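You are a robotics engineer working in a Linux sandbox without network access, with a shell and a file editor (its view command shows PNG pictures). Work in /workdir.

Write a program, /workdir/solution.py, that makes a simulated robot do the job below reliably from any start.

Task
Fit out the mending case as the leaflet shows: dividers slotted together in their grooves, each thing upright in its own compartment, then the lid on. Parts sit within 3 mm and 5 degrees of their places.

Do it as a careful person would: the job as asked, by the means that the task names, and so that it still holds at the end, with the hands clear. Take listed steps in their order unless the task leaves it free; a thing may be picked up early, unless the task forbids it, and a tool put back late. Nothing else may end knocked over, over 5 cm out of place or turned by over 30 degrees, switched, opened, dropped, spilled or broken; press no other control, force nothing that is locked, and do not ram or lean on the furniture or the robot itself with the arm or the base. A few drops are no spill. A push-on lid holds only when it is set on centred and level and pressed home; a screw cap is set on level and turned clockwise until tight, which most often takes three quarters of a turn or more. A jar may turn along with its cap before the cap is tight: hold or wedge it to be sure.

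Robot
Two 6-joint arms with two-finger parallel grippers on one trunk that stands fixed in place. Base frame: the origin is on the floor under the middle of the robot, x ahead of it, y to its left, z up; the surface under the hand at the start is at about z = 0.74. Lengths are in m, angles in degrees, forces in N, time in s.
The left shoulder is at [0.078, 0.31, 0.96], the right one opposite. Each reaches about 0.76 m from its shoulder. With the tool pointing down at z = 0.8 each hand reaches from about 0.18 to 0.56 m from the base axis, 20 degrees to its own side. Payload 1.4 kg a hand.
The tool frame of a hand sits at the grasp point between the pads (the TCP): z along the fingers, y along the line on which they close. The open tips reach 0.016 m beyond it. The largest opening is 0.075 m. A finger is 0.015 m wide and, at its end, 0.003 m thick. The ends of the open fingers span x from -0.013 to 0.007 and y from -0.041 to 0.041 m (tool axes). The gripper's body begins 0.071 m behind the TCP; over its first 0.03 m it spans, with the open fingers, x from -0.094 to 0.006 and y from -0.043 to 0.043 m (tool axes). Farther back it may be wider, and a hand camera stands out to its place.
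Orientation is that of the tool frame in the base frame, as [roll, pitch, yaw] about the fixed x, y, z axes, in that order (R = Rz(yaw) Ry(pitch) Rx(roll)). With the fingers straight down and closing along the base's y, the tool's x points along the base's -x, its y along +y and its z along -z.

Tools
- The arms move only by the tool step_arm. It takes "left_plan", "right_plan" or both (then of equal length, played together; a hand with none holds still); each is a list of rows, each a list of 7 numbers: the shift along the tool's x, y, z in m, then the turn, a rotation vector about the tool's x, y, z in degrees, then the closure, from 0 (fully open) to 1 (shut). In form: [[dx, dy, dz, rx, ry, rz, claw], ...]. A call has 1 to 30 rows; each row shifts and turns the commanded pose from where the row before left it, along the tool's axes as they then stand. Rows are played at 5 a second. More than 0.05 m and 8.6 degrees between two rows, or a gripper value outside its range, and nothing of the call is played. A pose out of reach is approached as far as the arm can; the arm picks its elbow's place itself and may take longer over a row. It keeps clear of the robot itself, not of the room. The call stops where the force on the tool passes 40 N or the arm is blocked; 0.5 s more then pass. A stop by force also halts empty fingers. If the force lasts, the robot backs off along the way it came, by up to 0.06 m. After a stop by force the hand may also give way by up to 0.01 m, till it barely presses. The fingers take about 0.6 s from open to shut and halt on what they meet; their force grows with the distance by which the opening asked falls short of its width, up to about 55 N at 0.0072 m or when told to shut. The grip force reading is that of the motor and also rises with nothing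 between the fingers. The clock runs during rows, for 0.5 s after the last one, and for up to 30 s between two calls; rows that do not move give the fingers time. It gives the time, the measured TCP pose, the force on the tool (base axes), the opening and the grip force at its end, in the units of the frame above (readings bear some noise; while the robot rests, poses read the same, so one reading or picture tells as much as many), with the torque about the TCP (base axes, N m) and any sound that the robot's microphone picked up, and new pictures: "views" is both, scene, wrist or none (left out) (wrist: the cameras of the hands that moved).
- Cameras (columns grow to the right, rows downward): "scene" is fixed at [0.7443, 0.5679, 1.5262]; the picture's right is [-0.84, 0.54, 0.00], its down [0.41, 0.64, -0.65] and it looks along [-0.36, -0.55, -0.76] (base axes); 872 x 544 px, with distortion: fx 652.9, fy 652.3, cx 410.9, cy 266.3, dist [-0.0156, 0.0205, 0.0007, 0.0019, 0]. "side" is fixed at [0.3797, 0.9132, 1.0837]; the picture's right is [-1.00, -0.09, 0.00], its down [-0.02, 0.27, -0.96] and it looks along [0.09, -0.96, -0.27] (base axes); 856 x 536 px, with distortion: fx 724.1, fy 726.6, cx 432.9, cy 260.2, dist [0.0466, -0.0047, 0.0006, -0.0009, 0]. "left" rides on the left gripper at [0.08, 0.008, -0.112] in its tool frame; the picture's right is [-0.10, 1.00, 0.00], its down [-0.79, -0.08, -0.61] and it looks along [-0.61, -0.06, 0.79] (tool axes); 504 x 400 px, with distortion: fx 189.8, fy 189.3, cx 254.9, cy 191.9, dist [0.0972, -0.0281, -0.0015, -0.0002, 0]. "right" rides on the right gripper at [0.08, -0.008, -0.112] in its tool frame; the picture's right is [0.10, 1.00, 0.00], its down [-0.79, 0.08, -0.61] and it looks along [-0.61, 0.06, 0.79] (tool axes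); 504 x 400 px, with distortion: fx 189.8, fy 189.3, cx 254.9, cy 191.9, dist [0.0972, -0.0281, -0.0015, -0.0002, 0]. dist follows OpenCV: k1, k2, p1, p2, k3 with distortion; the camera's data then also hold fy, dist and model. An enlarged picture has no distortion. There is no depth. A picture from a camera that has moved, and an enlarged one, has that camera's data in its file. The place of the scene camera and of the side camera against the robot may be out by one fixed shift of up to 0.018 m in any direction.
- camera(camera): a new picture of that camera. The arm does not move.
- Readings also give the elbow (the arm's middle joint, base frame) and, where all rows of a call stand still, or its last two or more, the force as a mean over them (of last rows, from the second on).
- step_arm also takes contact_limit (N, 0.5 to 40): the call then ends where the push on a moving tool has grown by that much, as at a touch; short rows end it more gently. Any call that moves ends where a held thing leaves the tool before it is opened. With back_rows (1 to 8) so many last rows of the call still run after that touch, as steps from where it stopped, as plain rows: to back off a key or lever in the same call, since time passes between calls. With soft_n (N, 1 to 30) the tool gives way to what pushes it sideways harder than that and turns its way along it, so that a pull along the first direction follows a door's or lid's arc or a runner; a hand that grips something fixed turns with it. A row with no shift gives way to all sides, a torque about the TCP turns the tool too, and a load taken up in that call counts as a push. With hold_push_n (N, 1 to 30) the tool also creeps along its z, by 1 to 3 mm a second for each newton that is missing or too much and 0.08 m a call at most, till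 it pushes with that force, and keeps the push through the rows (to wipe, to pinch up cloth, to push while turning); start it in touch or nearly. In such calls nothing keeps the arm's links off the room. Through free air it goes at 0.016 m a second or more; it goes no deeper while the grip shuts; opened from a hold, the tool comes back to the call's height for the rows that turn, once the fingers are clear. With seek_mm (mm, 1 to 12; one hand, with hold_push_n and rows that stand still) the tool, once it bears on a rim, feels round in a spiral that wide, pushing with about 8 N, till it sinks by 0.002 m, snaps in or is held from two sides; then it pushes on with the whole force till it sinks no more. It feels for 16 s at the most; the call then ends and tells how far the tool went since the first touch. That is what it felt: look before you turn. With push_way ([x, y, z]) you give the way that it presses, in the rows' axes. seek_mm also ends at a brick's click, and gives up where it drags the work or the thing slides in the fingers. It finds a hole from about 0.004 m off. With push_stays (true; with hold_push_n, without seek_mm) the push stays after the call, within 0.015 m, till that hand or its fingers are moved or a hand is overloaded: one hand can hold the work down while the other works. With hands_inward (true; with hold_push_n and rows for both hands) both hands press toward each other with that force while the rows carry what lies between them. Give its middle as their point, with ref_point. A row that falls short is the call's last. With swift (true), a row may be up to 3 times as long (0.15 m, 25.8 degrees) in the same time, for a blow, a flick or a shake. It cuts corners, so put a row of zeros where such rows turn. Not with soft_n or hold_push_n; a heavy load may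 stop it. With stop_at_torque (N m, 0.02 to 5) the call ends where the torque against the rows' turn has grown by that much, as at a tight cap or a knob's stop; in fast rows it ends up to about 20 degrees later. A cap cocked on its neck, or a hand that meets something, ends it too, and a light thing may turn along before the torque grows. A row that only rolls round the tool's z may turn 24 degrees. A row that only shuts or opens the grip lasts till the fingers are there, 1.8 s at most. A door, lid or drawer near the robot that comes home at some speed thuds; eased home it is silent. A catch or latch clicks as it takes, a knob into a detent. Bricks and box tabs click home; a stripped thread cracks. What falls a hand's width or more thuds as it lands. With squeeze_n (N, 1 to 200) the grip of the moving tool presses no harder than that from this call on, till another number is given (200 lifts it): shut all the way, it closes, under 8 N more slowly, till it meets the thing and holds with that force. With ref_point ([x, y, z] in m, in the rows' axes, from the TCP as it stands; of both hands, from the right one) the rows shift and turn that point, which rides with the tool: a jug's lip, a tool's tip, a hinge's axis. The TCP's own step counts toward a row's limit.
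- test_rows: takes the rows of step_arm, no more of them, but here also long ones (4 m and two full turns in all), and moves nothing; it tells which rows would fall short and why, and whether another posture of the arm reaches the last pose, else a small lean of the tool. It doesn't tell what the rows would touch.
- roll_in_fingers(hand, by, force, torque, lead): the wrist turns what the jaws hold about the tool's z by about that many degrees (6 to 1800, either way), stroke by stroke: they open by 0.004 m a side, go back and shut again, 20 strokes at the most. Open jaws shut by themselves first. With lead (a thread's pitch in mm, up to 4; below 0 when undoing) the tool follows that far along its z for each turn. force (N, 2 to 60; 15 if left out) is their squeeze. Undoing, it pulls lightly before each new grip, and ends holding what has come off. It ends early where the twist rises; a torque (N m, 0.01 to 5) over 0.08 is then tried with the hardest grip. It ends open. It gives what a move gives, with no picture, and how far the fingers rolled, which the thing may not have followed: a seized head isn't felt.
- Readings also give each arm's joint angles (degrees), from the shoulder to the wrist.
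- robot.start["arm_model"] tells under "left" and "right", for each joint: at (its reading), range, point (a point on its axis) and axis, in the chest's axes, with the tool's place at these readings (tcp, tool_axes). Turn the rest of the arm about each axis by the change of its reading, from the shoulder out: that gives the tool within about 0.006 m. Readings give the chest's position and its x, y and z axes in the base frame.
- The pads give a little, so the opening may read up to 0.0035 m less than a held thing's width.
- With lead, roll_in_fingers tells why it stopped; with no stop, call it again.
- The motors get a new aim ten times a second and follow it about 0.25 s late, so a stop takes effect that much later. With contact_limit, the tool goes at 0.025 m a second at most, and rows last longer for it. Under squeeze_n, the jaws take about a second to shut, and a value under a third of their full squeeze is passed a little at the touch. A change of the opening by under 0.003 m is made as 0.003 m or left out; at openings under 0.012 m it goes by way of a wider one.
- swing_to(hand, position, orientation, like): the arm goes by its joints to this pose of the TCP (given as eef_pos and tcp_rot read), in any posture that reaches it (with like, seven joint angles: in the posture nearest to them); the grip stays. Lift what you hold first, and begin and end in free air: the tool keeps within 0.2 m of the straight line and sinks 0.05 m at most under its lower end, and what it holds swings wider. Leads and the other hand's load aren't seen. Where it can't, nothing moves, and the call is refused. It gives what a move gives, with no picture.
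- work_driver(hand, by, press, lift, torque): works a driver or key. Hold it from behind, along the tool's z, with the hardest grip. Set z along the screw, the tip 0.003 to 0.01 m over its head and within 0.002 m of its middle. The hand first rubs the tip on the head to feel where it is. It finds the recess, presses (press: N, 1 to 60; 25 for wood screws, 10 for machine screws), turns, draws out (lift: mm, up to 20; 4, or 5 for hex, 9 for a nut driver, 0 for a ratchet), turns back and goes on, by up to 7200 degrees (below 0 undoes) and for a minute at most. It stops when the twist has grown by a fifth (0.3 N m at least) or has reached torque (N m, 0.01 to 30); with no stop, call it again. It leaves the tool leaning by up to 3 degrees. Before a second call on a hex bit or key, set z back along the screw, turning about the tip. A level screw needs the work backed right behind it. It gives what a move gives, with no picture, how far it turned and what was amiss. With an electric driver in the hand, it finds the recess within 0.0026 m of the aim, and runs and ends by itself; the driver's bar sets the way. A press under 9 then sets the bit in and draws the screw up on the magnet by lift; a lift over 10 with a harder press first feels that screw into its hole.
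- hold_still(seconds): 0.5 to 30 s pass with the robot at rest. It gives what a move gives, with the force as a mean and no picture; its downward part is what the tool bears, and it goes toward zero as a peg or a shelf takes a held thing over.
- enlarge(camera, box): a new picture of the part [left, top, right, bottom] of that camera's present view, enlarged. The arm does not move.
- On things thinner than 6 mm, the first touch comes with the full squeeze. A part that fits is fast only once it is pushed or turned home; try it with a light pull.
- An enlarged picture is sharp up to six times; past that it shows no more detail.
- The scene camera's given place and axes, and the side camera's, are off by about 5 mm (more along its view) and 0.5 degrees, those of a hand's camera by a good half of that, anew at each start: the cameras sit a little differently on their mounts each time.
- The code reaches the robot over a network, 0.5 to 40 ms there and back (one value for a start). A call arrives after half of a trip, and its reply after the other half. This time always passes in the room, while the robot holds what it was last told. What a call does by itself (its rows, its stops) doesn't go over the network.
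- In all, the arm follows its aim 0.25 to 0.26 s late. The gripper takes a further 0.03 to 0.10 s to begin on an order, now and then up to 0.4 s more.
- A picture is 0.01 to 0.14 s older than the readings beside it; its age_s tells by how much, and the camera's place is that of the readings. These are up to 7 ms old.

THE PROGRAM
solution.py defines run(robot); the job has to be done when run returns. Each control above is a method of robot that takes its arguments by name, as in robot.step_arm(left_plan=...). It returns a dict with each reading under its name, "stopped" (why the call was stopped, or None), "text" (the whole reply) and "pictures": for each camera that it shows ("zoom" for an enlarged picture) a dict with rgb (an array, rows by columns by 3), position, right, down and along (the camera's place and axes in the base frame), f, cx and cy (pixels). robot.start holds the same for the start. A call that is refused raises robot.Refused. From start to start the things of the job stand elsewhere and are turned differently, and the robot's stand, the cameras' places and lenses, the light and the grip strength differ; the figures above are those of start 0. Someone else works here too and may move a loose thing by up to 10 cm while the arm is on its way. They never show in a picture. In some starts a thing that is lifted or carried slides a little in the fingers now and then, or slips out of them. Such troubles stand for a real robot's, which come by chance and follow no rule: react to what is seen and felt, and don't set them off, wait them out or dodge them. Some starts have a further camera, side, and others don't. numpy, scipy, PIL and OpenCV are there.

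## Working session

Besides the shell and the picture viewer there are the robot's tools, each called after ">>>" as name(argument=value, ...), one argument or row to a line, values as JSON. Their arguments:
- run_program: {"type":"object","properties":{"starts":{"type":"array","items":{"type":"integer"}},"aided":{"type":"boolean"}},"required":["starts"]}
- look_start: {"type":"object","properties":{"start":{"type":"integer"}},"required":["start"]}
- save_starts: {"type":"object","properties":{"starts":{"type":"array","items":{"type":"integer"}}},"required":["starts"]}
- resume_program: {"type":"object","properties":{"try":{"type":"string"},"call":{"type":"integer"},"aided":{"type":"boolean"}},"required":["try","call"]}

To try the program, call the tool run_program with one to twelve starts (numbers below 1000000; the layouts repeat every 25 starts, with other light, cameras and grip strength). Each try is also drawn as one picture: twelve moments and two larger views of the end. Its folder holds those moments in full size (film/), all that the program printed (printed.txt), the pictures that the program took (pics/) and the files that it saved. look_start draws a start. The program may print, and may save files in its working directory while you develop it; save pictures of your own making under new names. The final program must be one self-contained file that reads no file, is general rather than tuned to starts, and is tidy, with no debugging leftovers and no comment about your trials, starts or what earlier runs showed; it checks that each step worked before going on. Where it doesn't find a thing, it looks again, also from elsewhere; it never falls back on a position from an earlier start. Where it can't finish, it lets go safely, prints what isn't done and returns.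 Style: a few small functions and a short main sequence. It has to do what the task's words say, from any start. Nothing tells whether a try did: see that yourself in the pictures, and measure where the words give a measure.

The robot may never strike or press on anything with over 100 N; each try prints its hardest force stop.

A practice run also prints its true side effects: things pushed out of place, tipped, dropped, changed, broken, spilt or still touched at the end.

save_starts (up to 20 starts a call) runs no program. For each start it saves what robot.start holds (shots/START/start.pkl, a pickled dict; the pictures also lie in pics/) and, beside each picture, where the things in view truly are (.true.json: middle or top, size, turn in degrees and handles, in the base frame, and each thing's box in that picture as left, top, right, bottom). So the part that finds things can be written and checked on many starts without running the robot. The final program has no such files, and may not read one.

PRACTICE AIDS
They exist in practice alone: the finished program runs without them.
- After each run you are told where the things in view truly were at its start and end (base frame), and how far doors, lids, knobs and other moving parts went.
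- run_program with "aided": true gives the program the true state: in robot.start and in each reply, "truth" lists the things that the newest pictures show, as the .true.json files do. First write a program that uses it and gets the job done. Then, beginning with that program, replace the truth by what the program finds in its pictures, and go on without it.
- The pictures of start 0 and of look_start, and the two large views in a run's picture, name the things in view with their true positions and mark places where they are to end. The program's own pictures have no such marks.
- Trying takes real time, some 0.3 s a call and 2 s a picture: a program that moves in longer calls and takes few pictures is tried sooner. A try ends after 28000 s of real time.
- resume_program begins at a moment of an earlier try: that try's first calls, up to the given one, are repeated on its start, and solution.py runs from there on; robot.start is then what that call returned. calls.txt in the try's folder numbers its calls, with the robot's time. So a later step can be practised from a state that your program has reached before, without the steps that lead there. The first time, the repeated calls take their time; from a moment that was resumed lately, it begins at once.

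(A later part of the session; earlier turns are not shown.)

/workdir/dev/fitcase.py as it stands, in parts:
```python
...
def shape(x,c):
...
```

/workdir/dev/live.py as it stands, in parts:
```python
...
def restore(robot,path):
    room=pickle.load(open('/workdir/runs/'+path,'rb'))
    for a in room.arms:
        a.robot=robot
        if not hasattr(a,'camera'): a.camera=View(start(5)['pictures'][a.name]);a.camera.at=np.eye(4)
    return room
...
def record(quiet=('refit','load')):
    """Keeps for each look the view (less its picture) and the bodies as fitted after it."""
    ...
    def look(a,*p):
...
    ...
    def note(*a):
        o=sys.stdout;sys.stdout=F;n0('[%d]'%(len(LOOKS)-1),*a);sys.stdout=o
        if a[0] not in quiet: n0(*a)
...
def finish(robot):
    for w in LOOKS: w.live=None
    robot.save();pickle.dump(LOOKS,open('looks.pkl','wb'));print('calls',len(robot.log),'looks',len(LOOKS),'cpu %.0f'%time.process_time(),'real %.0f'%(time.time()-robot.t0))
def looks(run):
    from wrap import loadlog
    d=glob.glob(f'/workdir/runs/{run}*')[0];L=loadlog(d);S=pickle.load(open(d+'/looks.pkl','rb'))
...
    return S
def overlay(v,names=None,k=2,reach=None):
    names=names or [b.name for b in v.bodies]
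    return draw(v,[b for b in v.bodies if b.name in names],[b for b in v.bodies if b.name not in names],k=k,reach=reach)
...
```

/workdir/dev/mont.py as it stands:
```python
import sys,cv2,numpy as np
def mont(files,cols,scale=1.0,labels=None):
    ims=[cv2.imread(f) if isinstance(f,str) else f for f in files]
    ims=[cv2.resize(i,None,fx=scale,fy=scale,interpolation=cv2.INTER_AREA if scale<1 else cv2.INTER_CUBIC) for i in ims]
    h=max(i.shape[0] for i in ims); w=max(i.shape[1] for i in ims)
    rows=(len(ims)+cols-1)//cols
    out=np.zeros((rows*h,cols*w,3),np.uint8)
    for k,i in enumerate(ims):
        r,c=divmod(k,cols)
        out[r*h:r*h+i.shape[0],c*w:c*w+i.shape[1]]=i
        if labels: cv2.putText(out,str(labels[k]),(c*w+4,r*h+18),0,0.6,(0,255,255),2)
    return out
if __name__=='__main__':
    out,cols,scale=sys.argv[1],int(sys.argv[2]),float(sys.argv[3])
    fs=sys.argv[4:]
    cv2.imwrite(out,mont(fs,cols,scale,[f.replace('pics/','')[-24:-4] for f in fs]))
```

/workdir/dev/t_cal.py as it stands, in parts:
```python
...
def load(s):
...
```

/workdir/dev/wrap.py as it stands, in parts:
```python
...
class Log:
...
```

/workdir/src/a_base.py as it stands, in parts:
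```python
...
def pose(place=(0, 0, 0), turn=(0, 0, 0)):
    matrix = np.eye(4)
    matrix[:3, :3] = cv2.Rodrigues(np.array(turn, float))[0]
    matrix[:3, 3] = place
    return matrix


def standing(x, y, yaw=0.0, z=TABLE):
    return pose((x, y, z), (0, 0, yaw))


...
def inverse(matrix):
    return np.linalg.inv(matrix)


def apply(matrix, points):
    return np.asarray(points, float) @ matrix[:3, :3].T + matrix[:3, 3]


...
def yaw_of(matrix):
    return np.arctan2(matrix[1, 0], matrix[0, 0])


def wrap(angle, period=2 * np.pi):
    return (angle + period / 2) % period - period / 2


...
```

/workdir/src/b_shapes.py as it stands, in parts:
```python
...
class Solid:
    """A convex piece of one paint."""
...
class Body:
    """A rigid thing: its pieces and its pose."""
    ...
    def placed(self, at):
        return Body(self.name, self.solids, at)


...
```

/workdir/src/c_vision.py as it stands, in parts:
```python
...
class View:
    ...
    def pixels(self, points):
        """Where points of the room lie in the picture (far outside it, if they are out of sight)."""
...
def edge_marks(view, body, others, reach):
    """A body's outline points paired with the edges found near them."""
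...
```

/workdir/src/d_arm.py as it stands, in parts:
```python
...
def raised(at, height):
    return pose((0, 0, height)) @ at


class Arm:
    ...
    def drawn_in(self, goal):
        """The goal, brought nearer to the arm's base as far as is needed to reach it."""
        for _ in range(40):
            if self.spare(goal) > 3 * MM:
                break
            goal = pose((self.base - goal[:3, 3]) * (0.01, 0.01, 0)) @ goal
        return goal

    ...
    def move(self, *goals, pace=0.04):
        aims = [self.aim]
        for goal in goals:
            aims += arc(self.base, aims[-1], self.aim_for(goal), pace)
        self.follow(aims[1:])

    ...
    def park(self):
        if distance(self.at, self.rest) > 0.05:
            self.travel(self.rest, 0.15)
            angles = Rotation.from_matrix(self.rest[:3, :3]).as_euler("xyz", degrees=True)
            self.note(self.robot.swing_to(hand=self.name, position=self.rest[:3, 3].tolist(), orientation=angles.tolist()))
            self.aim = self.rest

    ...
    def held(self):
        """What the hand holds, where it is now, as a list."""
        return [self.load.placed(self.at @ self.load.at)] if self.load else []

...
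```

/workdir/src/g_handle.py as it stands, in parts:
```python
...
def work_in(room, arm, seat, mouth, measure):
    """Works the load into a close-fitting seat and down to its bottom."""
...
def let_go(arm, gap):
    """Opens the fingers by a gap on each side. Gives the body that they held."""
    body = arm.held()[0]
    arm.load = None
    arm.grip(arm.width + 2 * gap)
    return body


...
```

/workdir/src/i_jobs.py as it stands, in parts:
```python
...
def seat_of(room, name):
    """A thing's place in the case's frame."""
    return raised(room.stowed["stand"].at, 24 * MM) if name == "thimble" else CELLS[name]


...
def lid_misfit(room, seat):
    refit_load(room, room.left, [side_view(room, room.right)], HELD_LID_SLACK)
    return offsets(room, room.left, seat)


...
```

```bash
cd /workdir; cat src/h_case.py src/i_jobs.py; cat solution.py
```

```text
# ---------------------------------------------------------------- the dividers

# Each divider: its shape, its place in the rack and its place in the case.
DIVIDERS = {
    "first long divider": (LONG, standing(0, 0.035, z=FLOOR), standing(0, 0.022, z=FLOOR)),
    "second long divider": (LONG, standing(0, -0.035, z=FLOOR), standing(0, -0.022, z=FLOOR)),
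    "first short divider": (SHORT, standing(0, 0.07, z=FLOOR), standing(0, 0, np.pi / 2, FLOOR)),
    "second short divider": (SHORT, standing(0, 0, z=FLOOR), standing(-0.048, 0, np.pi / 2, FLOOR)),
    "third short divider": (SHORT, standing(0, -0.07, z=FLOOR), standing(0.048, 0, np.pi / 2, FLOOR)),
}
WALL_GAP = 12 * MM
HELD_DIVIDER_SLACK = (2, 0.3, 2, 0.3, 2, 0.2)


def facing(arm, base, at):
    """A pose in a base frame, turned half round if its x axis would point back at the arm."""
    there = base @ at
    return at if (there[:2, 3] - arm.base[:2]) @ there[:2, 0] > 0 else at @ pose(turn=(0, 0, np.pi))


def edge_hold(along, tilt):
    """The hand's pose on the upper edge of a divider, in the divider's frame."""
    return grasp(np.array([along * MM, 0, 10 * MM]), 0, tilt * DEG)


def plan_divider(room, name, case):
    """The easiest hold on a divider, with its poses in rack and case, and the points that the hand takes up."""
    arm, rack = room.right, room.loose["rack"].at
    solids, source, seat = DIVIDERS[name]
    source, seat = facing(arm, rack, source), facing(arm, case, seat)
    ways = []
    for along, tilt in itertools.product((-24, -70) if solids is LONG else (0, -6, -44), range(15, 51, 5)):
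        hold = edge_hold(along, tilt)
        ends = rack @ source @ hold, case @ seat @ hold
        points = np.concatenate([apply(at, skin(28)) for at in ends])
        cost = sum(unease(arm, at, 0.028, [room.case.placed(case), room.loose["lid"]]) for at in ends)
        cost += (gaps(points, room.things()) < 12 * MM).sum() / 2 + abs(along) / 60 + (tilt - 25) ** 2 / 600
        ways.append((cost, hold, source, seat, points))
    if cheapest(ways)[0] == np.inf:
        raise Trouble(f"the {name} is out of reach")
    return cheapest(ways)[1:]


def pick_divider(room, name):
    """Takes a divider out of the rack. Gives its seat in the case."""
    arm, rack = room.right, room.loose["rack"]
    hold, source, seat, points = plan_divider(room, name, room.case.at)
    make_room(room, points)
    reach_for(room, arm, "rack", source @ hold, 0.028, (8, 8, 5, 1.5, 1.5, 3))
    take_up(room, arm, Body(name, DIVIDERS[name][0], rack.at @ source), 4 * MM, 200)
    rack.solids = racked([other for other in DIVIDERS if other != name and other not in room.slotted])
    arm.move(arm.drawn_in(raised(arm.at, 0.015)), pace=0.005)
    return seat


def racked(names):
    """The rack with some of the dividers in it, as one list of solids."""
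    return RACK + [solid.moved(DIVIDERS[name][1]) for name in names for solid in DIVIDERS[name][0]]


# ---------------------------------------------------------------- drawing the case within reach of both arms

def ways_to(start, end):
    """Two ways for the case to slide: straight, and towards the robot first. Each is a list of poses."""
    first, last = (np.append(at[:2, 3], yaw_of(start) + yaw_of(inverse(start) @ at)) for at in (start, end))
    for stops in ([first, last], [first, np.array([last[0], first[1], last[2]]), last]):
        yield [standing(*place) for one, two in zip(stops, stops[1:])
               for place in np.linspace(one, two, int(norm((two - one) * (1, 1, 0.13)) / 0.02) + 2)[1:]]


def reach_cost(room, case):
    """How hard it is for the right arm to reach the dividers' seats, and for the left to set the lid on."""
    jobs = [(room.right, seat, -24 if solids is LONG else -6) for solids, _, seat in DIVIDERS.values()]
    cost = 0
    for arm, seat, along in [*jobs, (room.left, pose((0, 0, 0.08)), -10)]:
        at = case @ facing(arm, case, seat)
        spares = [(arm.spare(at @ edge_hold(along, tilt)), extra) for tilt, extra in ((35, 0), (43, 0.8))]
        cost += min((4 * np.exp(-spare / (10 * MM)) + extra for spare, extra in spares if spare > 10 * MM), default=np.inf)
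        if cost == np.inf:
            break
    return cost


def plan_slide(room):
    """The way for the case to a place that both arms reach, with the least to set aside for it."""
    start, things = levelled(room.case.at), room.things()
    fixed, outside = [room.loose["rack"], room.loose["lid"]], dots(CASE[4:8], 0.015)
    outside = outside[(outside[:, 2] > 0.01) & (np.abs(outside[:, :2]) / (0.107, 0.077) > 1).any(1)]
    allowed = np.minimum(gaps(apply(start, outside), fixed) - MM, 12 * MM)
    edge = np.percentile(GRID[room.bare.argmax(0), 0, 0][np.abs(GRID[0, :, 1]) < 0.25], 80) - 0.02
    best = reach_cost(room, start) - 1, []
    shifts = itertools.product(np.arange(0, -0.27, -0.015), np.arange(0.03, -0.3, -0.03), np.arange(-30, 31, 10) * DEG)
    for cost, (x, y, turn) in sorted((6 * np.hypot(*shift[:2]) + abs(shift[2]), shift) for shift in shifts):
        end = pose((x, y, 0)) @ start @ pose(turn=(0, 0, turn))
        if cost < best[0] and apply(end, outside)[:, 0].min() > edge and (cost := cost + reach_cost(room, end)) < best[0]:
            for way in ways_to(start, end):
                points = np.concatenate([apply(at, outside) for at in way])
                if (gaps(points, fixed) > allowed).all():
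                    best = cheapest([best, (cost + 0.6 * (gaps(points, things) < 12 * MM).sum() + len(way) / 100, way)])
    if best[0] == np.inf:
        raise Trouble("the case cannot be brought within reach")
    return best[1], np.concatenate([apply(at, outside) for at in [start, *best[1]]])


def plan_pinch(room, way):
    """The easiest hold on one of the case's walls for a slide, and the points that the hand takes up."""
    arm, stops, ways = room.left, [levelled(room.case.at), *way], []
    walls = ([standing(x, y, z=FLOOR) for x in (-0.07, -0.024, 0.024, 0.07) for y in (-0.068, 0.068)]
             + [standing(x, y, np.pi / 2, FLOOR) for x in (-0.098, 0.098) for y in (-0.04, 0, 0.04)])
    for wall, tilt in itertools.product(walls, range(10, 46, 7)):
        hold = facing(arm, stops[0], wall) @ edge_hold(0, tilt)
        cost = max(unease(arm, at @ hold, 8 * MM + 2 * WALL_GAP, [room.loose["rack"], room.loose["lid"]])
                   for at in (stops[0], stops[len(stops) // 2], stops[-1]))
        lever = abs(np.cross(apply(stops[0], wall[:3, 3]) - stops[0][:3, 3], stops[-1][:3, 3] - stops[0][:3, 3])[2])
        ways.append((cost + 60 * lever + (tilt - 20) ** 2 / 600, hold))
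    cost, hold = cheapest(ways)
    if cost == np.inf:
        raise Trouble("the case is out of reach")
    return hold, np.concatenate([apply(at @ hold, skin(32)) for at in stops])


def draw_case(room):
    """Slides the case by its wall to where both arms can work in it."""
    arm = room.left
    way, swept = plan_slide(room)
    if not way:
        return
    hold, hand = plan_pinch(room, way)
    make_room(room, np.concatenate([swept, hand, *(plan_divider(room, name, way[-1])[3] for name in DIVIDERS)]))
    reach_for(room, arm, "case", hold, 8 * MM + 2 * WALL_GAP, CASE_SLACK)
    arm.grip(0)
    if not 3 * MM < arm.width < 11 * MM:
        raise Trouble("the fingers missed the case's wall")
    hold = inverse(levelled(room.case.at)) @ arm.at
    arm.move(*(at @ hold for at in way), pace=0.02)
    arm.grip(8 * MM + 2 * WALL_GAP)
    room.case.at = levelled(arm.at @ inverse(hold))
    arm.move(arm.drawn_in(raised(arm.at, 0.07)), pace=0.015)
    if not refit(room, arm.look(), "case", (15, 15, 6, 2, 2, 8)):
        raise Trouble("the case did not follow the hand")


# ---------------------------------------------------------------- the steps of the leaflet

# Each thing's place in the case.
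CELLS = dict(zip(THINGS, (standing(x, y, z=FLOOR) for y in (0.044, 0, -0.044) for x in (-0.072, -0.024, 0.024, 0.072))))


def slot_in(room, name):
    """Takes a divider from the rack into its grooves."""
    arm = room.right
    seat = pick_divider(room, name)
    arm.travel(hand_for(room, arm, seat, 0.045))
    watch(room, room.left, -20)
    measure = functools.partial(misfit, room, arm, slack=HELD_DIVIDER_SLACK, watcher=room.left)
    measure(seat)
    work_in(room, arm, seat, RIM - FLOOR, measure)
    let_go(arm, 6 * MM)
    room.case.solids = room.case.solids + [solid.moved(seat) for solid in DIVIDERS[name][0]]
    room.slotted.append(name)
    arm.move(arm.drawn_in(raised(arm.at, 0.04)), pace=0.015)


def seat_of(room, name):
    """A thing's place in the case's frame."""
    return raised(room.stowed["stand"].at, 24 * MM) if name == "thimble" else CELLS[name]


def sight_stowed(room, view, body):
    """A thing that stands in the case, with its pose in the case's frame corrected by a view; and how sure that is."""
    others = room.bodies(body.name)
    fitted, found = fit([view], body.placed(room.case.at @ body.at), others, (4, 4, 0.2, 0.1, 0.1, 0.1), (8, 4, 2))
    at = inverse(room.case.at) @ fitted.at
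    return body.placed(standing(*at[:2, 3], yaw_of(at), body.at[2, 3])), found * max(resemblance(view, fitted, others))


def put_in(room, arm, seat):
    """Stands the held thing on its seat, and takes hold of it again as long as it stands off centre."""
    name, hold = arm.load.name, inverse(arm.load.at)
    arm.travel(hand_for(room, arm, seat, 0.04))
    misfit(room, arm, seat, HELD_THING_SLACK)
    for attempt in range(5):
        arm.sink(hand_for(room, arm, seat, 4 * MM), 1.2 * MM)
        arm.move(hand_for(room, arm, seat, -2 * MM), pace=0.004)
        thing = let_go(arm, FREE_GAP).placed(seat)
        arm.move(arm.drawn_in(raised(arm.at, 0.05)), pace=0.012)
        view = arm.look()
        refit(room, view, "case", CASE_SLACK)
        thing, sure = sight_stowed(room, view, thing)
        note("stood", name, (thing.at - seat)[:3, 3] / MM, sure)
        if sure < 0.2:
            raise Trouble(f"the {name} does not stand in its place")
        if norm((thing.at - seat)[:2, 3]) < (1.6 + 0.2 * attempt) * MM:
            room.stowed[name] = thing
            return
        arm.sink(room.case.at @ thing.at @ hold, 1.2 * MM)
        take_up(room, arm, thing.placed(room.case.at @ thing.at), GRIPS[name][1] * MM, 25)
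    raise Trouble(f"the {name} cannot be centred")


def stow(room, name):
    """Takes a thing from the table to its place in the case, by way of the middle if one arm does not reach both."""
    seat = seat_of(room, name)
    if plan_carry(room, name, (room.case.at @ seat)[:3, 3])[0] > 8:
        set_aside(room, name, np.zeros((0, 3)), MIDDLE)
    cost, arm, first, last = plan_carry(room, name, (room.case.at @ seat)[:3, 3])
    if cost == np.inf:
        raise Trouble(f"the {name} is out of reach")
    note("stow", name, cost, arm.name, np.arccos(-first[2, 2]) / DEG)
    pick_thing(room, arm, name, first)
    put_in(room, arm, standing(*seat[:2, 3], yaw_of(inverse(room.case.at) @ last) + np.pi, seat[2, 3]))


HELD_LID_SLACK = (4, 4, 4, 2, 2, 2)


def plan_lid(room):
    """The easiest hold on the lid's handle, the handle's width there, and the lid's seat."""
    arm, lid, ways = room.left, levelled(room.loose["lid"].at), []
    for quarter, half, tilt in itertools.product(range(4), range(2), range(10, 46, 5)):
        hold = grasp(np.array([0, 0, 0.054]), quarter * np.pi / 2, tilt * DEG)
        width, seat = (0.014, 0.06)[quarter % 2], standing(0, 0, half * np.pi, LEDGE)
        ends = lid @ hold, room.case.at @ seat @ hold, room.case.at @ raised(seat, 0.04) @ hold
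        cost = sum(unease(arm, at, width, []) for at in ends) + (tilt - 20) ** 2 / 600 + quarter % 2 * 0.5
        ways.append((cost + yaw_of(inverse(lid) @ room.case.at @ seat) ** 2, hold, width, seat))
    if cheapest(ways)[0] == np.inf:
        raise Trouble("the lid is out of reach")
    return cheapest(ways)[1:]


def lid_misfit(room, seat):
    refit_load(room, room.left, [side_view(room, room.right)], HELD_LID_SLACK)
    return offsets(room, room.left, seat)


def carry_lid(room):
    arm = room.left
    hold, width, seat = plan_lid(room)
    note("lid", width, np.arccos(-hold[2, 2]) / DEG, yaw_of(inverse(room.loose["lid"].at) @ room.case.at @ seat) / DEG)
    reach_for(room, arm, "lid", hold, min(width + 2 * OPEN_GAP, FULL_WIDTH), CASE_SLACK)
    take_up(room, arm, room.loose["lid"], width, 200)
    arm.move(arm.drawn_in(raised(arm.at, 0.03)), pace=0.008)
    arm.travel(hand_for(room, arm, seat, 0.06), 0.15)
    watch(room, room.right, 0)
    lid_misfit(room, seat)
    return seat
import sys
sys.path.insert(0,'/workdir/dev')
from live import *
import lib
def run(robot):
    robot=Log(robot);record(('refit','miss'))
    try:
        room=restore(robot,'027_start5/room_thing12.pkl');C=room.case.at
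        for arm,sw,tilt,span in[(room.right,0,0,.2),(room.right,0,40,.25),(room.left,0,0,.2),(room.left,30,40,.25)]:
            room.take(arm).travel(viewpoint(arm,C[:3,3],sw,tilt,span))
            for x in(-.048,.048):
                v=arm.look(apply(C,list(itertools.product((x-.06,x+.06),(-.075,.075),(0,.05)))));lib.refit(room,v,'case',CASE_SLACK)
        seat=carry_lid(room);arm=room.left;checkpoint(robot,room,'lid')
        def measure(s):
            m=lid_misfit(room,s)/MM;print('  miss',m.mean(0).round(1),m.min(0).round(1),m.max(0).round(1));return m*MM
        work_in(room,arm,seat,RIM-LEDGE,measure)
    except Trouble as e: print('TROUBLE',e)
    finally: finish(robot)
```

```bash
cd /workdir; cat dev/lib.py dev/live.py dev/wrap.py dev/py dev/t_all.py dev/t_plan.py dev/sol_div.py; ls runs runs/028*
```

```text
import sys,glob,pickle,os
__name__=__name__
sys.path.insert(0,'/workdir/dev')
for _f in sorted(glob.glob('/workdir/src/[a-y]_*.py')): exec(compile(open(_f).read(),_f,'exec'),globals())
from common import start,truth,loadpic
from mont import mont
np.set_printoptions(precision=2,suppress=True,linewidth=220)
def draw(view,bodies,others=(),k=1,gain=None,reach=None):
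    g=gain or 190/view.white.mean()
    im=np.clip(view.rgb[:,:,::-1]*g,0,255).astype(np.uint8).copy()
    if k!=1: im=cv2.resize(im,None,fx=k,fy=k,interpolation=cv2.INTER_CUBIC)
    P=lambda u:(int(((u[0]+.5)*k-.5)*16),int(((u[1]+.5)*k-.5)*16))
    for b in bodies:
        rest=[o for o in [*bodies,*others] if o is not b]
        o=outline(view,b,rest)
        if o is None: continue
        for u in o[1]: cv2.circle(im,P(u),14,(255,255,0),-1,cv2.LINE_AA,4)
        if reach:
            m=edge_marks(view,b,rest,reach*MM)
            for u,w in zip(m[2],m[4]):
                if w>0.2: cv2.circle(im,P(u),12,(0,0,255),-1,cv2.LINE_AA,4)
    return im
def crop(view,body,others=(),size=0.035,px=120,reach=None,more=()):
    P=apply(body.at,np.mean([s.middle for s in body.solids],0));u=view.pixels(P[None])[0];h=size*view.focal[0]/norm(P-view.at[:3,3]);k=px/2/h
    M=np.array([[k,0,px/2-k*u[0]],[0,k,px/2-k*u[1]]]);im=cv2.warpAffine(np.clip(view.tones[:,:,::-1]*1.7,0,255).astype(np.uint8),M,(px,px),flags=cv2.INTER_CUBIC)
    for b in [body,*more]:
        rest=[o for o in [body,*more,*others] if o is not b];o=outline(view,b,rest)
        if o is None: continue
        for q in o[1]@M[:,:2].T+M[:,2]: cv2.circle(im,tuple((q*16).astype(int)),14,(255,255,0),-1,cv2.LINE_AA,4)
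        if reach:
            m=edge_marks(view,b,rest,reach*MM)
            for q in (m[2]@M[:,:2].T+M[:,2])[m[4]>.2]: cv2.circle(im,tuple((q*16).astype(int)),12,(0,0,255),-1,cv2.LINE_AA,4)
    return im
def note(*a):
    print(' '.join('%.2f'%x if isinstance(x,(float,np.floating)) else np.array2string(x,precision=1 if np.abs(x).max()>1 or len(x)!=3 else 3,separator=' ') if isinstance(x,np.ndarray) else str(x) for x in a),flush=True)
# development harness: logging, checkpoints
from lib import *
import lib,traceback,time
from wrap import Log
def checkpoint(robot,room,tag):
    n=len(robot.log)-1
    for a in room.arms: a.robot=None
    pickle.dump(room,open(f'room_{tag}.pkl','wb'))
    for a in room.arms: a.robot=robot
    print('checkpoint',tag,'call',n,'cpu %.0f'%time.process_time(),'real %.0f'%(time.time()-robot.t0),flush=True)
def restore(robot,path):
    room=pickle.load(open('/workdir/runs/'+path,'rb'))
    for a in room.arms:
        a.robot=robot
        if not hasattr(a,'camera'): a.camera=View(start(5)['pictures'][a.name]);a.camera.at=np.eye(4)
    return room
def true(robot,word,frame='mending case'):
    T=[t for t in getattr(robot,'truth',[])];C=[t for t in T if t['name']==frame]
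    if not C: return
    C=standing(*C[0]['centre'][:2],wrap(C[0]['yaw']*DEG+80*DEG,np.pi)-80*DEG)
    for t in T:
        if word in t['name']:
            p=apply(inverse(C),t['centre'])*1000
            if abs(p[0])<120 and abs(p[1])<90: print('   TRUE',t['name'],p.round(1),'yaw %.1f'%(wrap(t['yaw']*DEG-yaw_of(C),np.pi/2)/DEG),{k:v for k,v in t.items() if k not in('name','centre','yaw','box','size')})
def reanchor(robot,a):
    a.lag=np.zeros(6);a.note(robot.swing_to(hand=a.name,position=a.aim[:3,3].tolist(),orientation=Rotation.from_matrix(a.aim[:3,:3]).as_euler('xyz',degrees=True).tolist()))
LOOKS=[]
def record(quiet=('refit','load')):
    """Keeps for each look the view (less its picture) and the bodies as fitted after it."""
    import copy
    old=lib.Arm.look
    def look(a,*p):
        v=old(a,*p);w=copy.copy(v);w.rgb=None;w.live=v;w.call=len(a.robot.log)-1;w.truth=getattr(a.robot,'truth',None);w.arm=a.name;w.bodies=[];w.load=[];LOOKS.append(w);return v
    lib.Arm.look=look
    def hooked(f):
        def hook(room,*a,**k):
            try: return f(room,*a,**k)
            finally:
                for w in LOOKS[-2:]:
                    if w is LOOKS[-1] or w.call==LOOKS[-1].call-1: w.at=w.live.at;w.bodies=[b.placed(b.at.copy()) for b in room.bodies()];w.load=[x.load.name for x in room.arms if x.load]
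                for w in LOOKS[-8:-2]: w.live=None
        return hook
    for n in('refit','refit_load'): setattr(lib,n,hooked(getattr(lib,n)))
    n0=lib.note;F=open('notes.txt','w')
    def note(*a):
        o=sys.stdout;sys.stdout=F;n0('[%d]'%(len(LOOKS)-1),*a);sys.stdout=o
        if a[0] not in quiet: n0(*a)
    lib.note=note
def finish(robot):
    for w in LOOKS: w.live=None
    robot.save();pickle.dump(LOOKS,open('looks.pkl','wb'));print('calls',len(robot.log),'looks',len(LOOKS),'cpu %.0f'%time.process_time(),'real %.0f'%(time.time()-robot.t0))
def looks(run):
    from wrap import loadlog
    d=glob.glob(f'/workdir/runs/{run}*')[0];L=loadlog(d);S=pickle.load(open(d+'/looks.pkl','rb'))
    for v in S: v.rgb=cv2.imread([*L[v.call][2]['pictures'].values()][0]['file'])[:,:,::-1].astype(np.float32)
    return S
def overlay(v,names=None,k=2,reach=None):
    names=names or [b.name for b in v.bodies]
    return draw(v,[b for b in v.bodies if b.name in names],[b for b in v.bodies if b.name not in names],k=k,reach=reach)
def versus(robot,room,body):
    """True less estimated middle of a body, in the case's frame."""
    T=robot.truth;C=[t for t in T if t['name']=='mending case']
    if not C: return None
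    y=C[0]['yaw']*DEG;y+=np.pi*round(wrap(yaw_of(room.case.at)-y)/np.pi);C=standing(*C[0]['centre'][:2],y)
    c=np.concatenate([s.corners for s in body.solids]);e=apply(inverse(room.case.at)@body.at,(c.min(0)+c.max(0))/2)
    d=min((apply(inverse(C),t['centre'])-e for t in T if t['name']!='mending case'),key=norm,default=np.ones(3))
    return d/MM if norm(d)<.015 else None
def watch_misfit():
    old=lib.misfit
    def misfit(room,arm,seat,*a,**k):
        m=old(room,arm,seat,*a,**k);d=versus(arm.robot,room,arm.held()[0]);R=seat[:3,:3];n=m@R/MM
        print('  x %.1f y %.1f..%.1f z %.1f..%.1f'%(n[:,0].mean(),n[:,1].min(),n[:,1].max(),n[:,2].min(),n[:,2].max()),'' if d is None else 'true-est %s'%(d@R).round(1));return m
    lib.misfit=misfit
# development wrappers: logging and replay
import pickle,time,numpy as np
class Log:
    def __init__(s,robot): s._r=robot; s.start=robot.start; s.Refused=robot.Refused; s.log=[]; s._add('start',{},robot.start); s.t0=time.time()
    def _add(s,name,kw,r):
        s.log.append((name,kw,dict(r)))
        if 'truth' in r and r['truth']: s.truth=r['truth']
    def __getattr__(s,name):
        def f(**kw):
            r=getattr(s._r,name)(**kw); s._add(name,kw,r); return r
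        return f
    def save(s):
        import cv2
        out=[]
        for n,kw,r in s.log:
            r=dict(r);r['pictures']={c:{k:v for k,v in p.items() if k!='rgb'} for c,p in r.get('pictures',{}).items()};out.append((n,kw,r))
        pickle.dump(out,open('log.pkl','wb'))
def loadlog(d):
    import glob,cv2,os
    L=pickle.load(open(d+'/log.pkl','rb'));F={}
    for f in sorted(glob.glob(d+'/pics/*.png')): F.setdefault(os.path.basename(f)[:-4].split('_',1)[1],[]).append(f)
    for k in F: F[k].sort(key=lambda f:int(os.path.basename(f).split('_')[0]))
    for n,kw,r in L[::-1]:
        for c,p in r['pictures'].items(): p['file']=F[c].pop() if F.get(c) else None
    return L
def filled(r):
    import cv2
    r=dict(r);r['pictures']={c:dict(p,rgb=cv2.imread(p['file'])[:,:,::-1].copy()) for c,p in r['pictures'].items() if p['file']};return r
class End(BaseException): pass
class Replay:
    """Plays back a log; skips logged moves that the program does not make."""
    Refused=RuntimeError
    def __init__(s,d,stop=10**9): s.log=loadlog(d);s.start=filled(s.log[0][2]);s.i=0;s.stop=stop;s.truth=s.start.get('truth')
    def __getattr__(s,name):
        def f(**kw):
            if name not in('camera','enlarge') and s.i+1<len(s.log) and s.log[s.i+1][0] in('camera','enlarge'):
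                return [r for n,k,r in s.log[:s.i+1] if 't' in r][-1]
            while True:
                s.i+=1
                if s.i>=min(len(s.log),s.stop): raise End()
                if name not in('camera','enlarge') or s.log[s.i][0]==name: break
            r=filled(s.log[s.i][2])
            if r.get('truth'): s.truth=r['truth']
            return r
        return f
#!/bin/bash
cd /workdir; PYTHONPATH=/workdir/dev:$PYTHONPATH exec python3 "$@"
# offline dry run of the planning on true layouts
from t_plan import *
import lib
def aside(room,name,keep,near):
    for place in free_spots(room,name,keep,near)[:60:3]:
        c=plan_carry(room,name,place)[0]
        if c<np.inf: room.loose[name].at=standing(*place[:2]);return c
    raise Trouble('no room for '+name)
def room_for(room,pts):
    T=room.things();n=0
    for t,g in zip(T,gaps(pts,T)):
        if g<.012: aside(room,t.name,pts,t.at[:2,3]);n+=1
    return n
for s in [int(a) for a in sys.argv[1:]] or range(25):
    room=truth_room(s);t=time.time();out=[]
    try:
        way,swept=plan_slide(room);n=0
        if way:
            hold,hand=plan_pinch(room,way);n=room_for(room,np.concatenate([swept,hand,*(plan_divider(room,k,way[-1])[3] for k in DIVIDERS)]));room.case.at=way[-1]
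        for k in DIVIDERS: n+=room_for(room,plan_divider(room,k,room.case.at)[3])
        room.loose['rack'].solids=RACK
        for k in THINGS:
            if k not in room.loose: out.append('?');room.stowed[k]=Body(k,THINGS[k],seat_of(room,k));continue
            seat=seat_of(room,k);P=(room.case.at@seat)[:3,3];c=plan_carry(room,k,P);r=''
            if c[0]>8: r='R%.0f>%.0f>'%(c[0],aside(room,k,np.zeros((0,3)),MIDDLE));c=plan_carry(room,k,P)
            out.append(r+('%s%.0f:%.1f'%(c[1].name[0],np.arccos(-c[2][2,2])/DEG,c[0]) if c[0]<np.inf else 'INF'))
            room.stowed[k]=room.loose.pop(k).placed(seat)
    except Trouble as e: out.append('TROUBLE '+str(e))
    print(s,n,*out,'%.0fs'%(time.time()-t),flush=True)
from lib import *
from col2 import bodies
import time
class R: pass
def truth_room(s):
    r=R();r.start=start(s);room=Room(r);B=bodies(truth(s));C=B[0];C.name='case'
    C.at=standing(*C.at[:2,3],wrap(yaw_of(C.at)+80*DEG,np.pi)-80*DEG)
    room.loose={b.name:b for b in B if 'divider' not in b.name};room.loose['rack'].solids=racked(DIVIDERS)
    room.loose['rack'].at=standing(*room.loose['rack'].at[:2,3],wrap(yaw_of(room.loose['rack'].at),np.pi))
    room.loose['lid']=Body('lid',LID,standing(C.at[0,3]+.03,C.at[1,3]+.245))
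    room.bare=GRID[...,0]>min(b.at[0,3] for b in room.things())-0.015
    return room
if __name__=='__main__':
  for s in [int(a) for a in sys.argv[1:]] or range(25):
    room=truth_room(s);t=time.time()
    try:
        way,swept=plan_slide(room);end=way[-1] if way else room.case.at;pts=[swept];h=''
        if way: hold,hand=plan_pinch(room,way);pts.append(hand);h='pinch %s t%.0f'%((hold[:2,3]*1000).round(),np.arccos(-hold[2,2])/DEG)
        n0=(gaps(swept,room.things())<.012).sum()
        D=[plan_divider(room,n,end) for n in DIVIDERS];n=(gaps(np.concatenate(pts+[d[3] for d in D]),room.things())<.012).sum()
        print(s,(room.case.at[:2,3]*1000).round(),'move',((end-room.case.at)[:2,3]*1000).round(),'%.0f'%(yaw_of(inverse(room.case.at)@end)/DEG),h,'aside',n0,n,' '.join('%.0f/%.0f'%(apply(d[0],PAD)[0]*1000,np.arccos(-d[0][2,2])/DEG) for d in D),'%.1fs'%(time.time()-t))
    except Trouble as e: print(s,'TROUBLE',e)
import sys
sys.path.insert(0,'/workdir/dev')
from live import *
def run(robot):
    robot=Log(robot)
    try:
        room=restore(robot,'013_start5/room_survey.pkl')
        draw_case(room);checkpoint(robot,room,'drawn')
        name='first long divider';arm=room.right
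        seat=pick_divider(room,name)
        arm.travel(raised(room.case.at@seat@inverse(arm.load.at),0.04))
        checkpoint(robot,room,'held')
        align(room,arm,raised(seat,0.026),1*MM,HELD_DIVIDER_SLACK);true(robot,'divider')
        arm.move(room.case.at@seat@inverse(arm.load.at),pace=0.003,exact=True)
        v=arm.look();refit(room,v,'case',CASE_SLACK);refit_load(room,arm,v,HELD_DIVIDER_SLACK);true(robot,'divider')
    except Trouble as e: print('TROUBLE',e)
    finally: robot.save()
runs:
003_start1
004_start1
005_start1
006_start18
007_start18
008_start0
008_start12
008_start20
009_start0
009_start12
010_start0
010_start10
010_start12
010_start19
010_start2
010_start21
011_start1
011_start14
011_start17
011_start4
012_start3
013_start5
014_start5
015_start5
016_start5
017_start5
018_start5
019_start5
020_start5
021_start5
022_start5
023_start5
024_start5
025_start5
026_start5
027_start5
028_start5

runs/028_start5:
calls.txt
film
film.png
log.pkl
looks.pkl
notes.txt
pics
printed.txt
room_lid.pkl
solution.py
```

```bash
cd /workdir; cat runs/028_start5/printed.txt | tail -20; dev/py - <<'EOF'
from live import *
S=looks('028')
ims=[]
for i in (0,2,4,7):
    v=S[i];print(v.rgb.shape,v.focal)
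    im=overlay(v,[b.name for b in v.bodies if b.name in THINGS],k=1)
    ims.append(cv2.resize(im,(700,int(700*im.shape[0]/im.shape[1]))))
h=max(i.shape[0] for i in ims)
ims=[np.pad(i,((0,h-i.shape[0]),(0,0),(0,0))) for i in ims]
cv2.imwrite('/tmp/a.png',np.vstack([np.hstack(ims[:2]),np.hstack(ims[2:])]))
EOF
```

```text
lid 0.01 20.00 -64.05
grip lid 15.80
side [-1.   2.4 -2.2] [-0.672  0.236  0.034] 0.70
load lid [-2.3  2.   2.2] [1.6 0.3 0.4] 0.77
checkpoint lid call 26 cpu 4 real 38
side [-1.3  1.9 -1.4] [-0.656  0.242 -0.014] 0.99
load lid [ 0.411  0.589 -0.502] [-0.341 -0.28  -0.232] 0.82
  miss [-0.3  0.7 19.6] [-0.7  0.  19. ] [ 0.1  1.3 20.3]
side [-1.3  1.8 -1.3] [-0.671  0.225 -0.024] 1.00
load lid [-0.675  0.621  0.226] [-0.018  0.041  0.044] 0.83
  miss [-1.1  0.1 20.1] [-1.5 -0.5 19.7] [-0.8  0.5 20.6]
side [-1.2  1.7 -1.2] [-0.668  0.237 -0.041] 0.99
load lid [ 0.369 -0.335 -0.404] [0.032 0.018 0.095] 0.82
  miss [ 0.6 -0.1 20.6] [ 0.6 -0.2 20.5] [ 0.6 -0.1 20.7]
landed [-0.1 -0.1  8.3]
side [-1.3  1.2 -0.2] [-0.222  0.062 -0.185] 0.95
load lid [-0.461  0.521 -0.513] [-0.313  0.03  -0.154] 0.78
  miss [ 0.   0.9 -0.1] [-0.2  0.6 -0.9] [0.1 1.1 0.7]
calls 41 looks 15 cpu 5 real 66
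(396, 504, 3) [413.5 413.5]
(396, 504, 3) [585.4 585.4]
(396, 504, 3) [387.3 387.3]
(396, 504, 3) [556.4 556.4]
```

View /tmp/a.png

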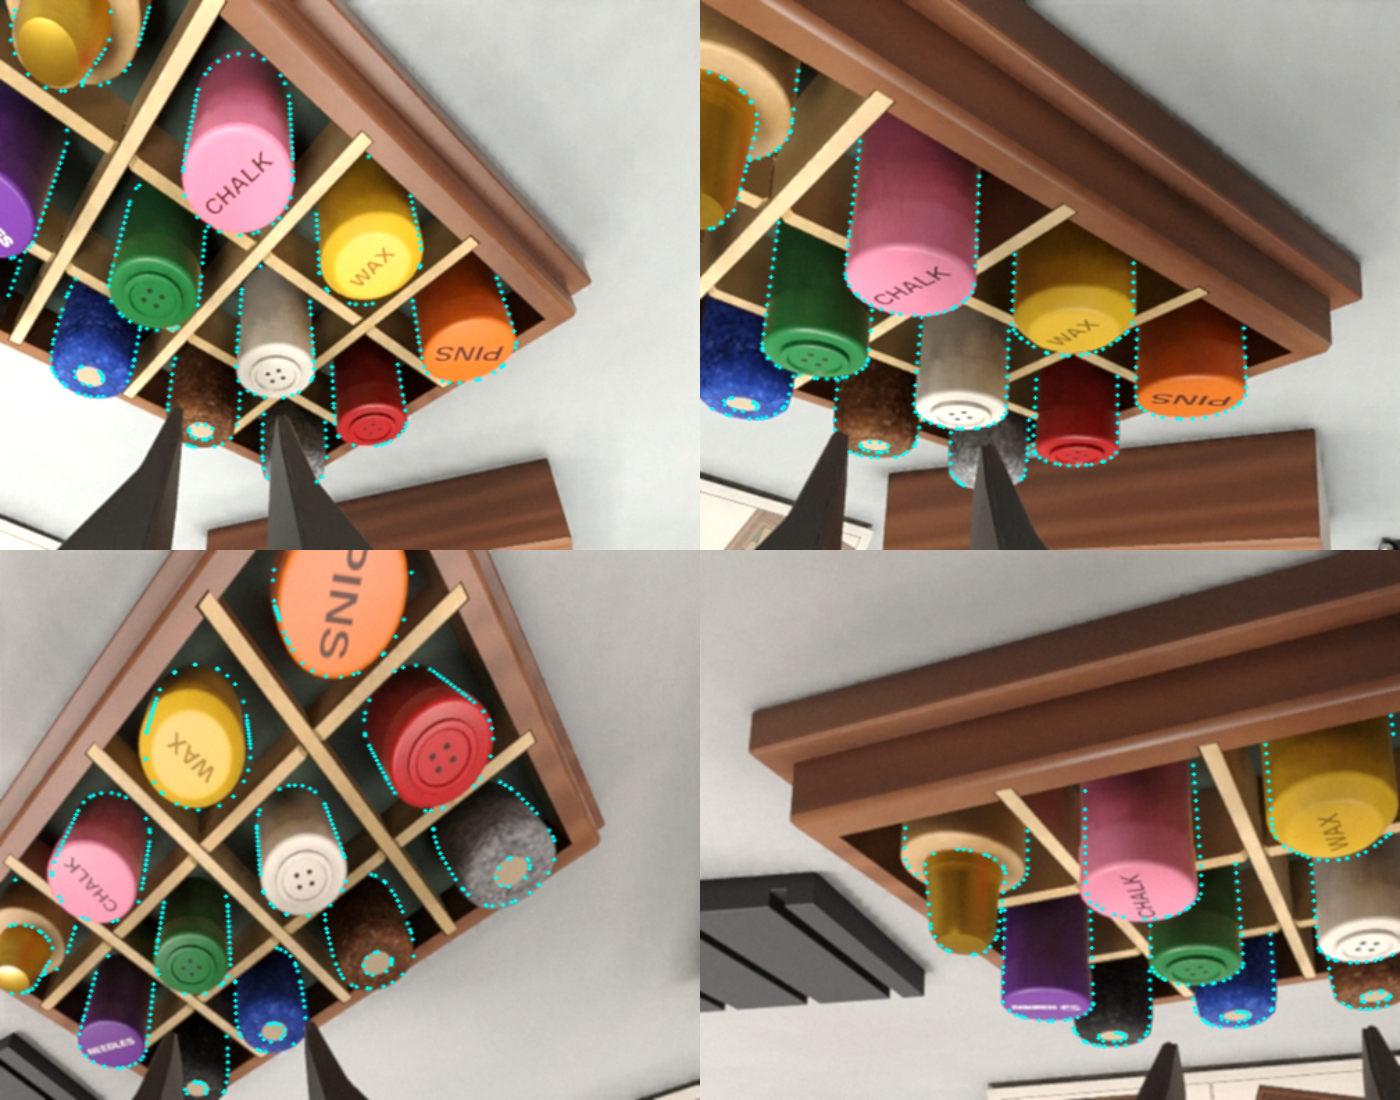

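```bash
cd /workdir; dev/py - <<'EOF'
from live import *
import lib
S=looks('028')[:8]
room=pickle.load(open('runs/027_start5/room_thing12.pkl','rb'))
C=standing(0,0,0,0)
stowed={n:b.placed(b.at.copy()) for n,b in room.stowed.items()}
for v in S:
    c=[b for b in v.bodies if b.name=='case'][0]
    c,f=fit([v],c,[b for b in v.bodies if b.name!='case'],CASE_SLACK,(3,2,1.5,1))
    print('found %.2f'%f,end=' ')
    v.at,v.hand.at=inverse(c.at)@v.at,inverse(c.at)@v.hand.at
case=c.placed(C)
T=S[0].truth;tc=[t for t in T if t['name']=='mending case'][0];print(tc)
TC=standing(*tc['centre'][:2],wrap(tc['yaw']*DEG+80*DEG,np.pi)-80*DEG)
allT={t['name']:t for v in S for t in v.truth}
for t in allT.values(): print(t['name'],(apply(inverse(TC),t['centre'])/MM).round(1),t['size'])
def scaled(solids,sr,sz):
    return [Solid(s.corners/MM*(sr,sr,sz),s.paint) for s in solids]
for n,b in stowed.items():
    others=[case]+[o for o in stowed.values() if o is not b]
    p=np.array([0,0,1.,1.]);base=b.solids
    for reach in(3,2,1.5,1):
        cur=Body(n,scaled(base,p[2],p[3]),pose((p[0]*MM,p[1]*MM,0))@b.at)
        M=[m for m in (edge_marks(v,cur,others,reach*MM) for v in S) if m]
        def res(q):
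            at=pose((q[0]*MM,q[1]*MM,0))@b.at;s=np.array([q[2]/p[2],q[2]/p[2],q[3]/p[3]])
            return np.concatenate([((v.pixels(apply(at,P*s))-seen)*nr).sum(1)*np.sqrt(w) for v,P,seen,nr,w,_ in M])
        r=least_squares(res,p,loss='cauchy',f_scale=1);p=r.x
    c=np.concatenate([s.corners for s in base])/MM
    print(n,'online',((b.at-seat_of(room,n))[:2,3]/MM).round(1),'multi',((b.at-seat_of(room,n))[:2,3]/MM+p[:2]).round(1),'r %.1f>%.1f h %.1f>%.1f'%(c[:,0].max(),c[:,0].max()*p[2],c[:,2].max(),c[:,2].max()*p[3]),'rms %.2f'%np.median(np.abs(r.fun[r.fun!=0])))
EOF
```

```text
found 0.89 found 0.87 found 0.93 found 0.96 found 0.93 found 0.93 found 0.92 found 0.93 {'name': 'mending case', 'centre': [0.479, 0.072, 0.754], 'size': [0.216, 0.156, 0.028], 'yaw': -81.0, 'tilt': 0, 'foot_top_z': [0.74, 0.768]}
mending case [-0. -0. 14.] [0.216, 0.156, 0.028]
long divider [ -0.3 -21.2  17. ] [0.193, 0.004, 0.022]
short divider [47.7  0.5 17. ] [0.133, 0.004, 0.022]
grey darning wool [-74.   44.1  27. ] [0.029, 0.028, 0.042]
brown darning wool [-24.4  44.4  27. ] [0.029, 0.028, 0.042]
blue darning wool [23.2 43.9 27. ] [0.029, 0.028, 0.042]
black darning wool [70.2 46.6 27. ] [0.029, 0.028, 0.042]
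red button tube [-73.1  -1.6  28. ] [0.027, 0.027, 0.044]
white button tube [-25.3  -0.   28. ] [0.027, 0.027, 0.044]
green button tube [24.  -1.8 28. ] [0.027, 0.027, 0.044]
purple needle case [73.1  1.6 29. ] [0.027, 0.027, 0.046]
orange pin pot [-73.  -45.1  24. ] [0.03, 0.03, 0.037]
yellow beeswax block [-23.5 -45.9  23. ] [0.03, 0.03, 0.035]
grey wool online [-1.6 -0.1] multi [-1.1  0.4] r 14.5>14.8 h 42.1>41.9 rms 0.23
brown wool online [-0.3  0.1] multi [0.1 0.1] r 14.5>14.7 h 42.1>41.8 rms 0.29
blue wool online [ 0.5 -0.9] multi [-0.2 -0.5] r 14.5>14.9 h 42.1>41.7 rms 0.36
black wool online [-0.5  1.3] multi [-1.   1.8] r 14.5>14.7 h 42.1>41.7 rms 0.27
red button tube online [-0.5 -0.7] multi [-0.9 -1.2] r 13.5>13.3 h 42.3>42.3 rms 0.40
white button tube online [-1.2  0.3] multi [-1.3  0.1] r 13.5>13.4 h 42.3>42.4 rms 0.18
green button tube online [-0.1 -1.5] multi [ 0.3 -2. ] r 13.5>13.2 h 42.3>42.6 rms 0.39
needle case online [1.1 0.7] multi [1.4 0.2] r 13.5>13.3 h 46.0>46.3 rms 0.41
pin pot online [-1.  -0.4] multi [-0.3 -0.7] r 15.0>15.0 h 37.0>36.9 rms 0.25
wax online [ 0.1 -1. ] multi [ 1.  -2.3] r 15.0>15.0 h 35.0>34.9 rms 0.21
chalk online [0.2 0.6] multi [ 1.  -0.5] r 14.0>13.9 h 40.0>41.2 rms 0.24
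stand online [-0.  -0.5] multi [ 0.2 -0.9] r 15.0>15.0 h 39.0>39.6 rms 0.22
thimble online [0.9 0.7] multi [1.  0.3] r 9.8>9.6 h 21.0>21.5 rms 0.34
```

```bash
cd /workdir; tail -16 runs/028_start5/calls.txt | cut -c1-200; cat > solution.py <<'EOF'
import sys
sys.path.insert(0,'/workdir/dev')
from live import *
import lib
def run(robot):
    robot=Log(robot);record(('refit','miss'))
    try:
        room=restore(robot,'028_start5/room_lid.pkl');arm=room.left
        seat=plan_lid_seat(room)
        def measure(s):
            m=lid_misfit(room,s)/MM;print('  miss',m.mean(0).round(1),m.min(0).round(1),m.max(0).round(1));return m*MM
        work_in(room,arm,seat,RIM-LEDGE,measure)
        for n in(15,28):
            r=robot.step_arm(left_plan=[[0,0,0,0,0,0,1.0]]*20,hold_push_n=n,push_way=(-arm.at[2,:3]).round(3).tolist());arm.note(r)
            print(r['text'][:700]);measure(seat)
        arm.aim=arm.read
        let_go(arm,10*MM);arm.move(arm.drawn_in(raised(arm.at,.06)),pace=.015)
        arm.look();room.right.look()
        arm.park();room.right.park()
    except Trouble as e: print('TROUBLE',e)
    finally: finish(robot)
def plan_lid_seat(room):
    y=yaw_of(inverse(room.case.at)@room.left.held()[0].at)
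    return standing(0,0,np.pi*round(y/np.pi),LEDGE)
EOF
```

```text
521 940.6 s step_arm
522 940.6 s enlarge
523 943.8 s step_arm
524 946.5 s step_arm
525 949.3 s step_arm
526 952.0 s step_arm
527 952.1 s enlarge
528 955.1 s step_arm
529 955.2 s enlarge
530 958.2 s step_arm
531 961.0 s step_arm
532 963.7 s step_arm
533 963.8 s enlarge
534 965.7 s step_arm
535 967.3 s step_arm
536 967.3 s enlarge
```

>>> resume_program(
  try="028",
  call=522,
  aided=true,
)

```text
refused: try: one of 017_start5, 018_start5, 019_start5, 020_start5, 021_start5, 022_start5, 023_start5, 024_start5, 025_start5, 026_start5, 027_start5, 028_start5
```

>>> resume_program(
  try="028_start5",
  call=522,
  aided=true,
)

```text
start 5: the program ran to its end; ended at 982 s after 20 calls; force stops 0; side effects: none; picture: runs/029_start5/film.png
truly, at the start (base frame, m): mending case middle [0.574, 0.069, 0.754], turned -81.0 degrees; long divider middle [0.525, -0.12, 0.757], turned 178.0 degrees; long divider middle [0.523, -0.19, 0.757], turned 178.0 degrees; short divider middle [0.527, -0.085, 0.757], turned 178.0 degrees; short divider middle [0.524, -0.155, 0.757], turned 178.0 degrees; short divider middle [0.522, -0.225, 0.757], turned 178.0 degrees; grey darning wool middle [0.4, 0.139, 0.761], turned -26.0 degrees; brown darning wool middle [0.397, 0.321, 0.761], turned 147.0 degrees; blue darning wool middle [0.381, -0.198, 0.761], turned -95.0 degrees; black darning wool middle [0.345, -0.127, 0.761], turned 42.0 degrees; red button tube middle [0.338, 0.173, 0.762], turned 1.0 degrees; white button tube middle [0.334, 0.371, 0.762], turned 14.0 degrees; green button tube middle [0.607, -0.297, 0.762], turned 166.0 degrees; purple needle case middle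 [0.318, -0.029, 0.763], turned 86.0 degrees; orange pin pot middle [0.382, 0.251, 0.758], turned -36.0 degrees; yellow beeswax block middle [0.304, 0.233, 0.757], turned -147.0 degrees
truly, at the end (base frame, m): mending case middle [0.488, 0.086, 0.754], turned -81.0 degrees; long divider middle [0.51, 0.089, 0.757], turned -81.0 degrees; long divider middle [0.466, 0.082, 0.757], turned -81.0 degrees; short divider middle [0.488, 0.086, 0.757], turned -171.0 degrees; short divider middle [0.481, 0.134, 0.757], turned -171.0 degrees; short divider middle [0.495, 0.039, 0.757], turned -171.0 degrees; grey darning wool middle [0.521, 0.165, 0.767], turned -19.0 degrees; brown darning wool middle [0.528, 0.116, 0.767], turned 106.0 degrees; blue darning wool middle [0.535, 0.069, 0.767], turned -64.0 degrees; black darning wool middle [0.544, 0.023, 0.767], turned 43.0 degrees; red button tube middle [0.476, 0.158, 0.768], turned 4.0 degrees; white button tube middle [0.484, 0.111, 0.768], turned -17.0 degrees; green button tube middle [0.49, 0.062, 0.768], turned -167.0 degrees; purple needle case middle [0.5, 0.014, 0.769], turned 73.0 degrees; orange pin pot middle [0.433, 0.151, 0.764], turned -41.0 degrees; yellow beeswax block middle [0.439, 0.102, 0.763], turned -167.0 degrees
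side [-1.3  1.9 -1.4] [-0.64   0.249 -0.007] 0.99
load lid [ 0.066  0.867 -0.694] [-0.313 -0.243 -0.21 ] 0.82
  miss [-0.5  0.3 19.3] [-0.9 -0.5 18.4] [-0.2  0.8 20.2]
landed [-0.7 -0.1  5. ]
side [-1.3  1.7 -1. ] [-0.505  0.196 -0.058] 1.00
load lid [-0.97   0.616  0.115] [-0.29   0.104 -0.014] 0.81
  miss [-0.9  1.4  0.6] [-1.   1.3  0.5] [-0.9  1.5  0.7]
t: 960.3
left_eef_pos: [0.4811, 0.0676, 0.8224]
left_tcp_rot: [177.2, 21.8, 95.8]
left_ft_force: [-1.6, 1.8, 13.5]
left_mean force: [-0.65, 1.16, 12.14]
left_wrist_torque: [0.3, 0.35, -0.09]
left_gripper_width: 0.0158
left_grasp_force: 50.1
left_joint angles: [27.3, 44.7, 0.0, 78.3, 42.3, 73.5, -54.2]
left_elbow: [0.2429, 0.2061, 1.1478]
right_eef_pos: [0.3319, -0.0454, 0.9711]
right_tcp_rot: [179.3, 37.9, -139.9]
right_ft_force: [-0.2, 0.5, 0.9]
right_mean force: [-0.15, -0.2, 0.19]
right_wrist_torque: [-0.01, 0.03, -0.03]
right_gripper_width: 0.0243
right_grasp_force: 0.0
right_joint angles: [43.4, -2.2, 0.0, 114.2, 30.1, 91.3, 2.6]
right_elbow: [0.067, -0.293, 1.2239]
left joints allow a 
side [-1.   1.4 -0.9] [-0.411  0.149 -0.081] 1.00
load lid [-0.8 -0.2  1.9] [-0.326  0.256 -0.056] 0.80
  miss [-1.   1.6  0.4] [-1.   1.4  0. ] [-0.9  1.7  0.7]
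t: 965.2
left_eef_pos: [0.4816, 0.0674, 0.8197]
left_tcp_rot: [177.2, 22.0, 96.0]
left_ft_force: [-8.0, 5.2, 26.0]
left_mean force: [-6.5, 4.79, 23.69]
left_wrist_torque: [0.36, 0.32, -0.19]
left_gripper_width: 0.0158
left_grasp_force: 49.6
left_joint angles: [27.3, 45.0, 0.0, 78.5, 41.7, 73.4, -54.0]
left_elbow: [0.244, 0.2049, 1.1471]
right_eef_pos: [0.3319, -0.0454, 0.971]
right_tcp_rot: [179.3, 37.9, -139.9]
right_ft_force: [0.3, 0.5, -0.7]
right_mean force: [-0.15, -0.32, 0.22]
right_wrist_torque: [0.01, 0.02, 0.01]
right_gripper_width: 0.0243
right_grasp_force: 0.0
right_joint angles: [43.4, -2.2, 0.0, 114.2, 30.1, 91.3, 2.6]
right_elbow: [0.067, -0.293, 1.2239]
left joints allow a tur
side [-0.2  1.2 -1.3] [-0.51   0.217 -0.03 ] 0.99
load lid [-0.4 -0.5  3. ] [ 0.101  0.129 -0.261] 0.80
  miss [-0.9  1.4  0.7] [-1.   1.2  0.5] [-0.8  1.6  0.8]
calls 21 looks 6 cpu 2 real 45
```

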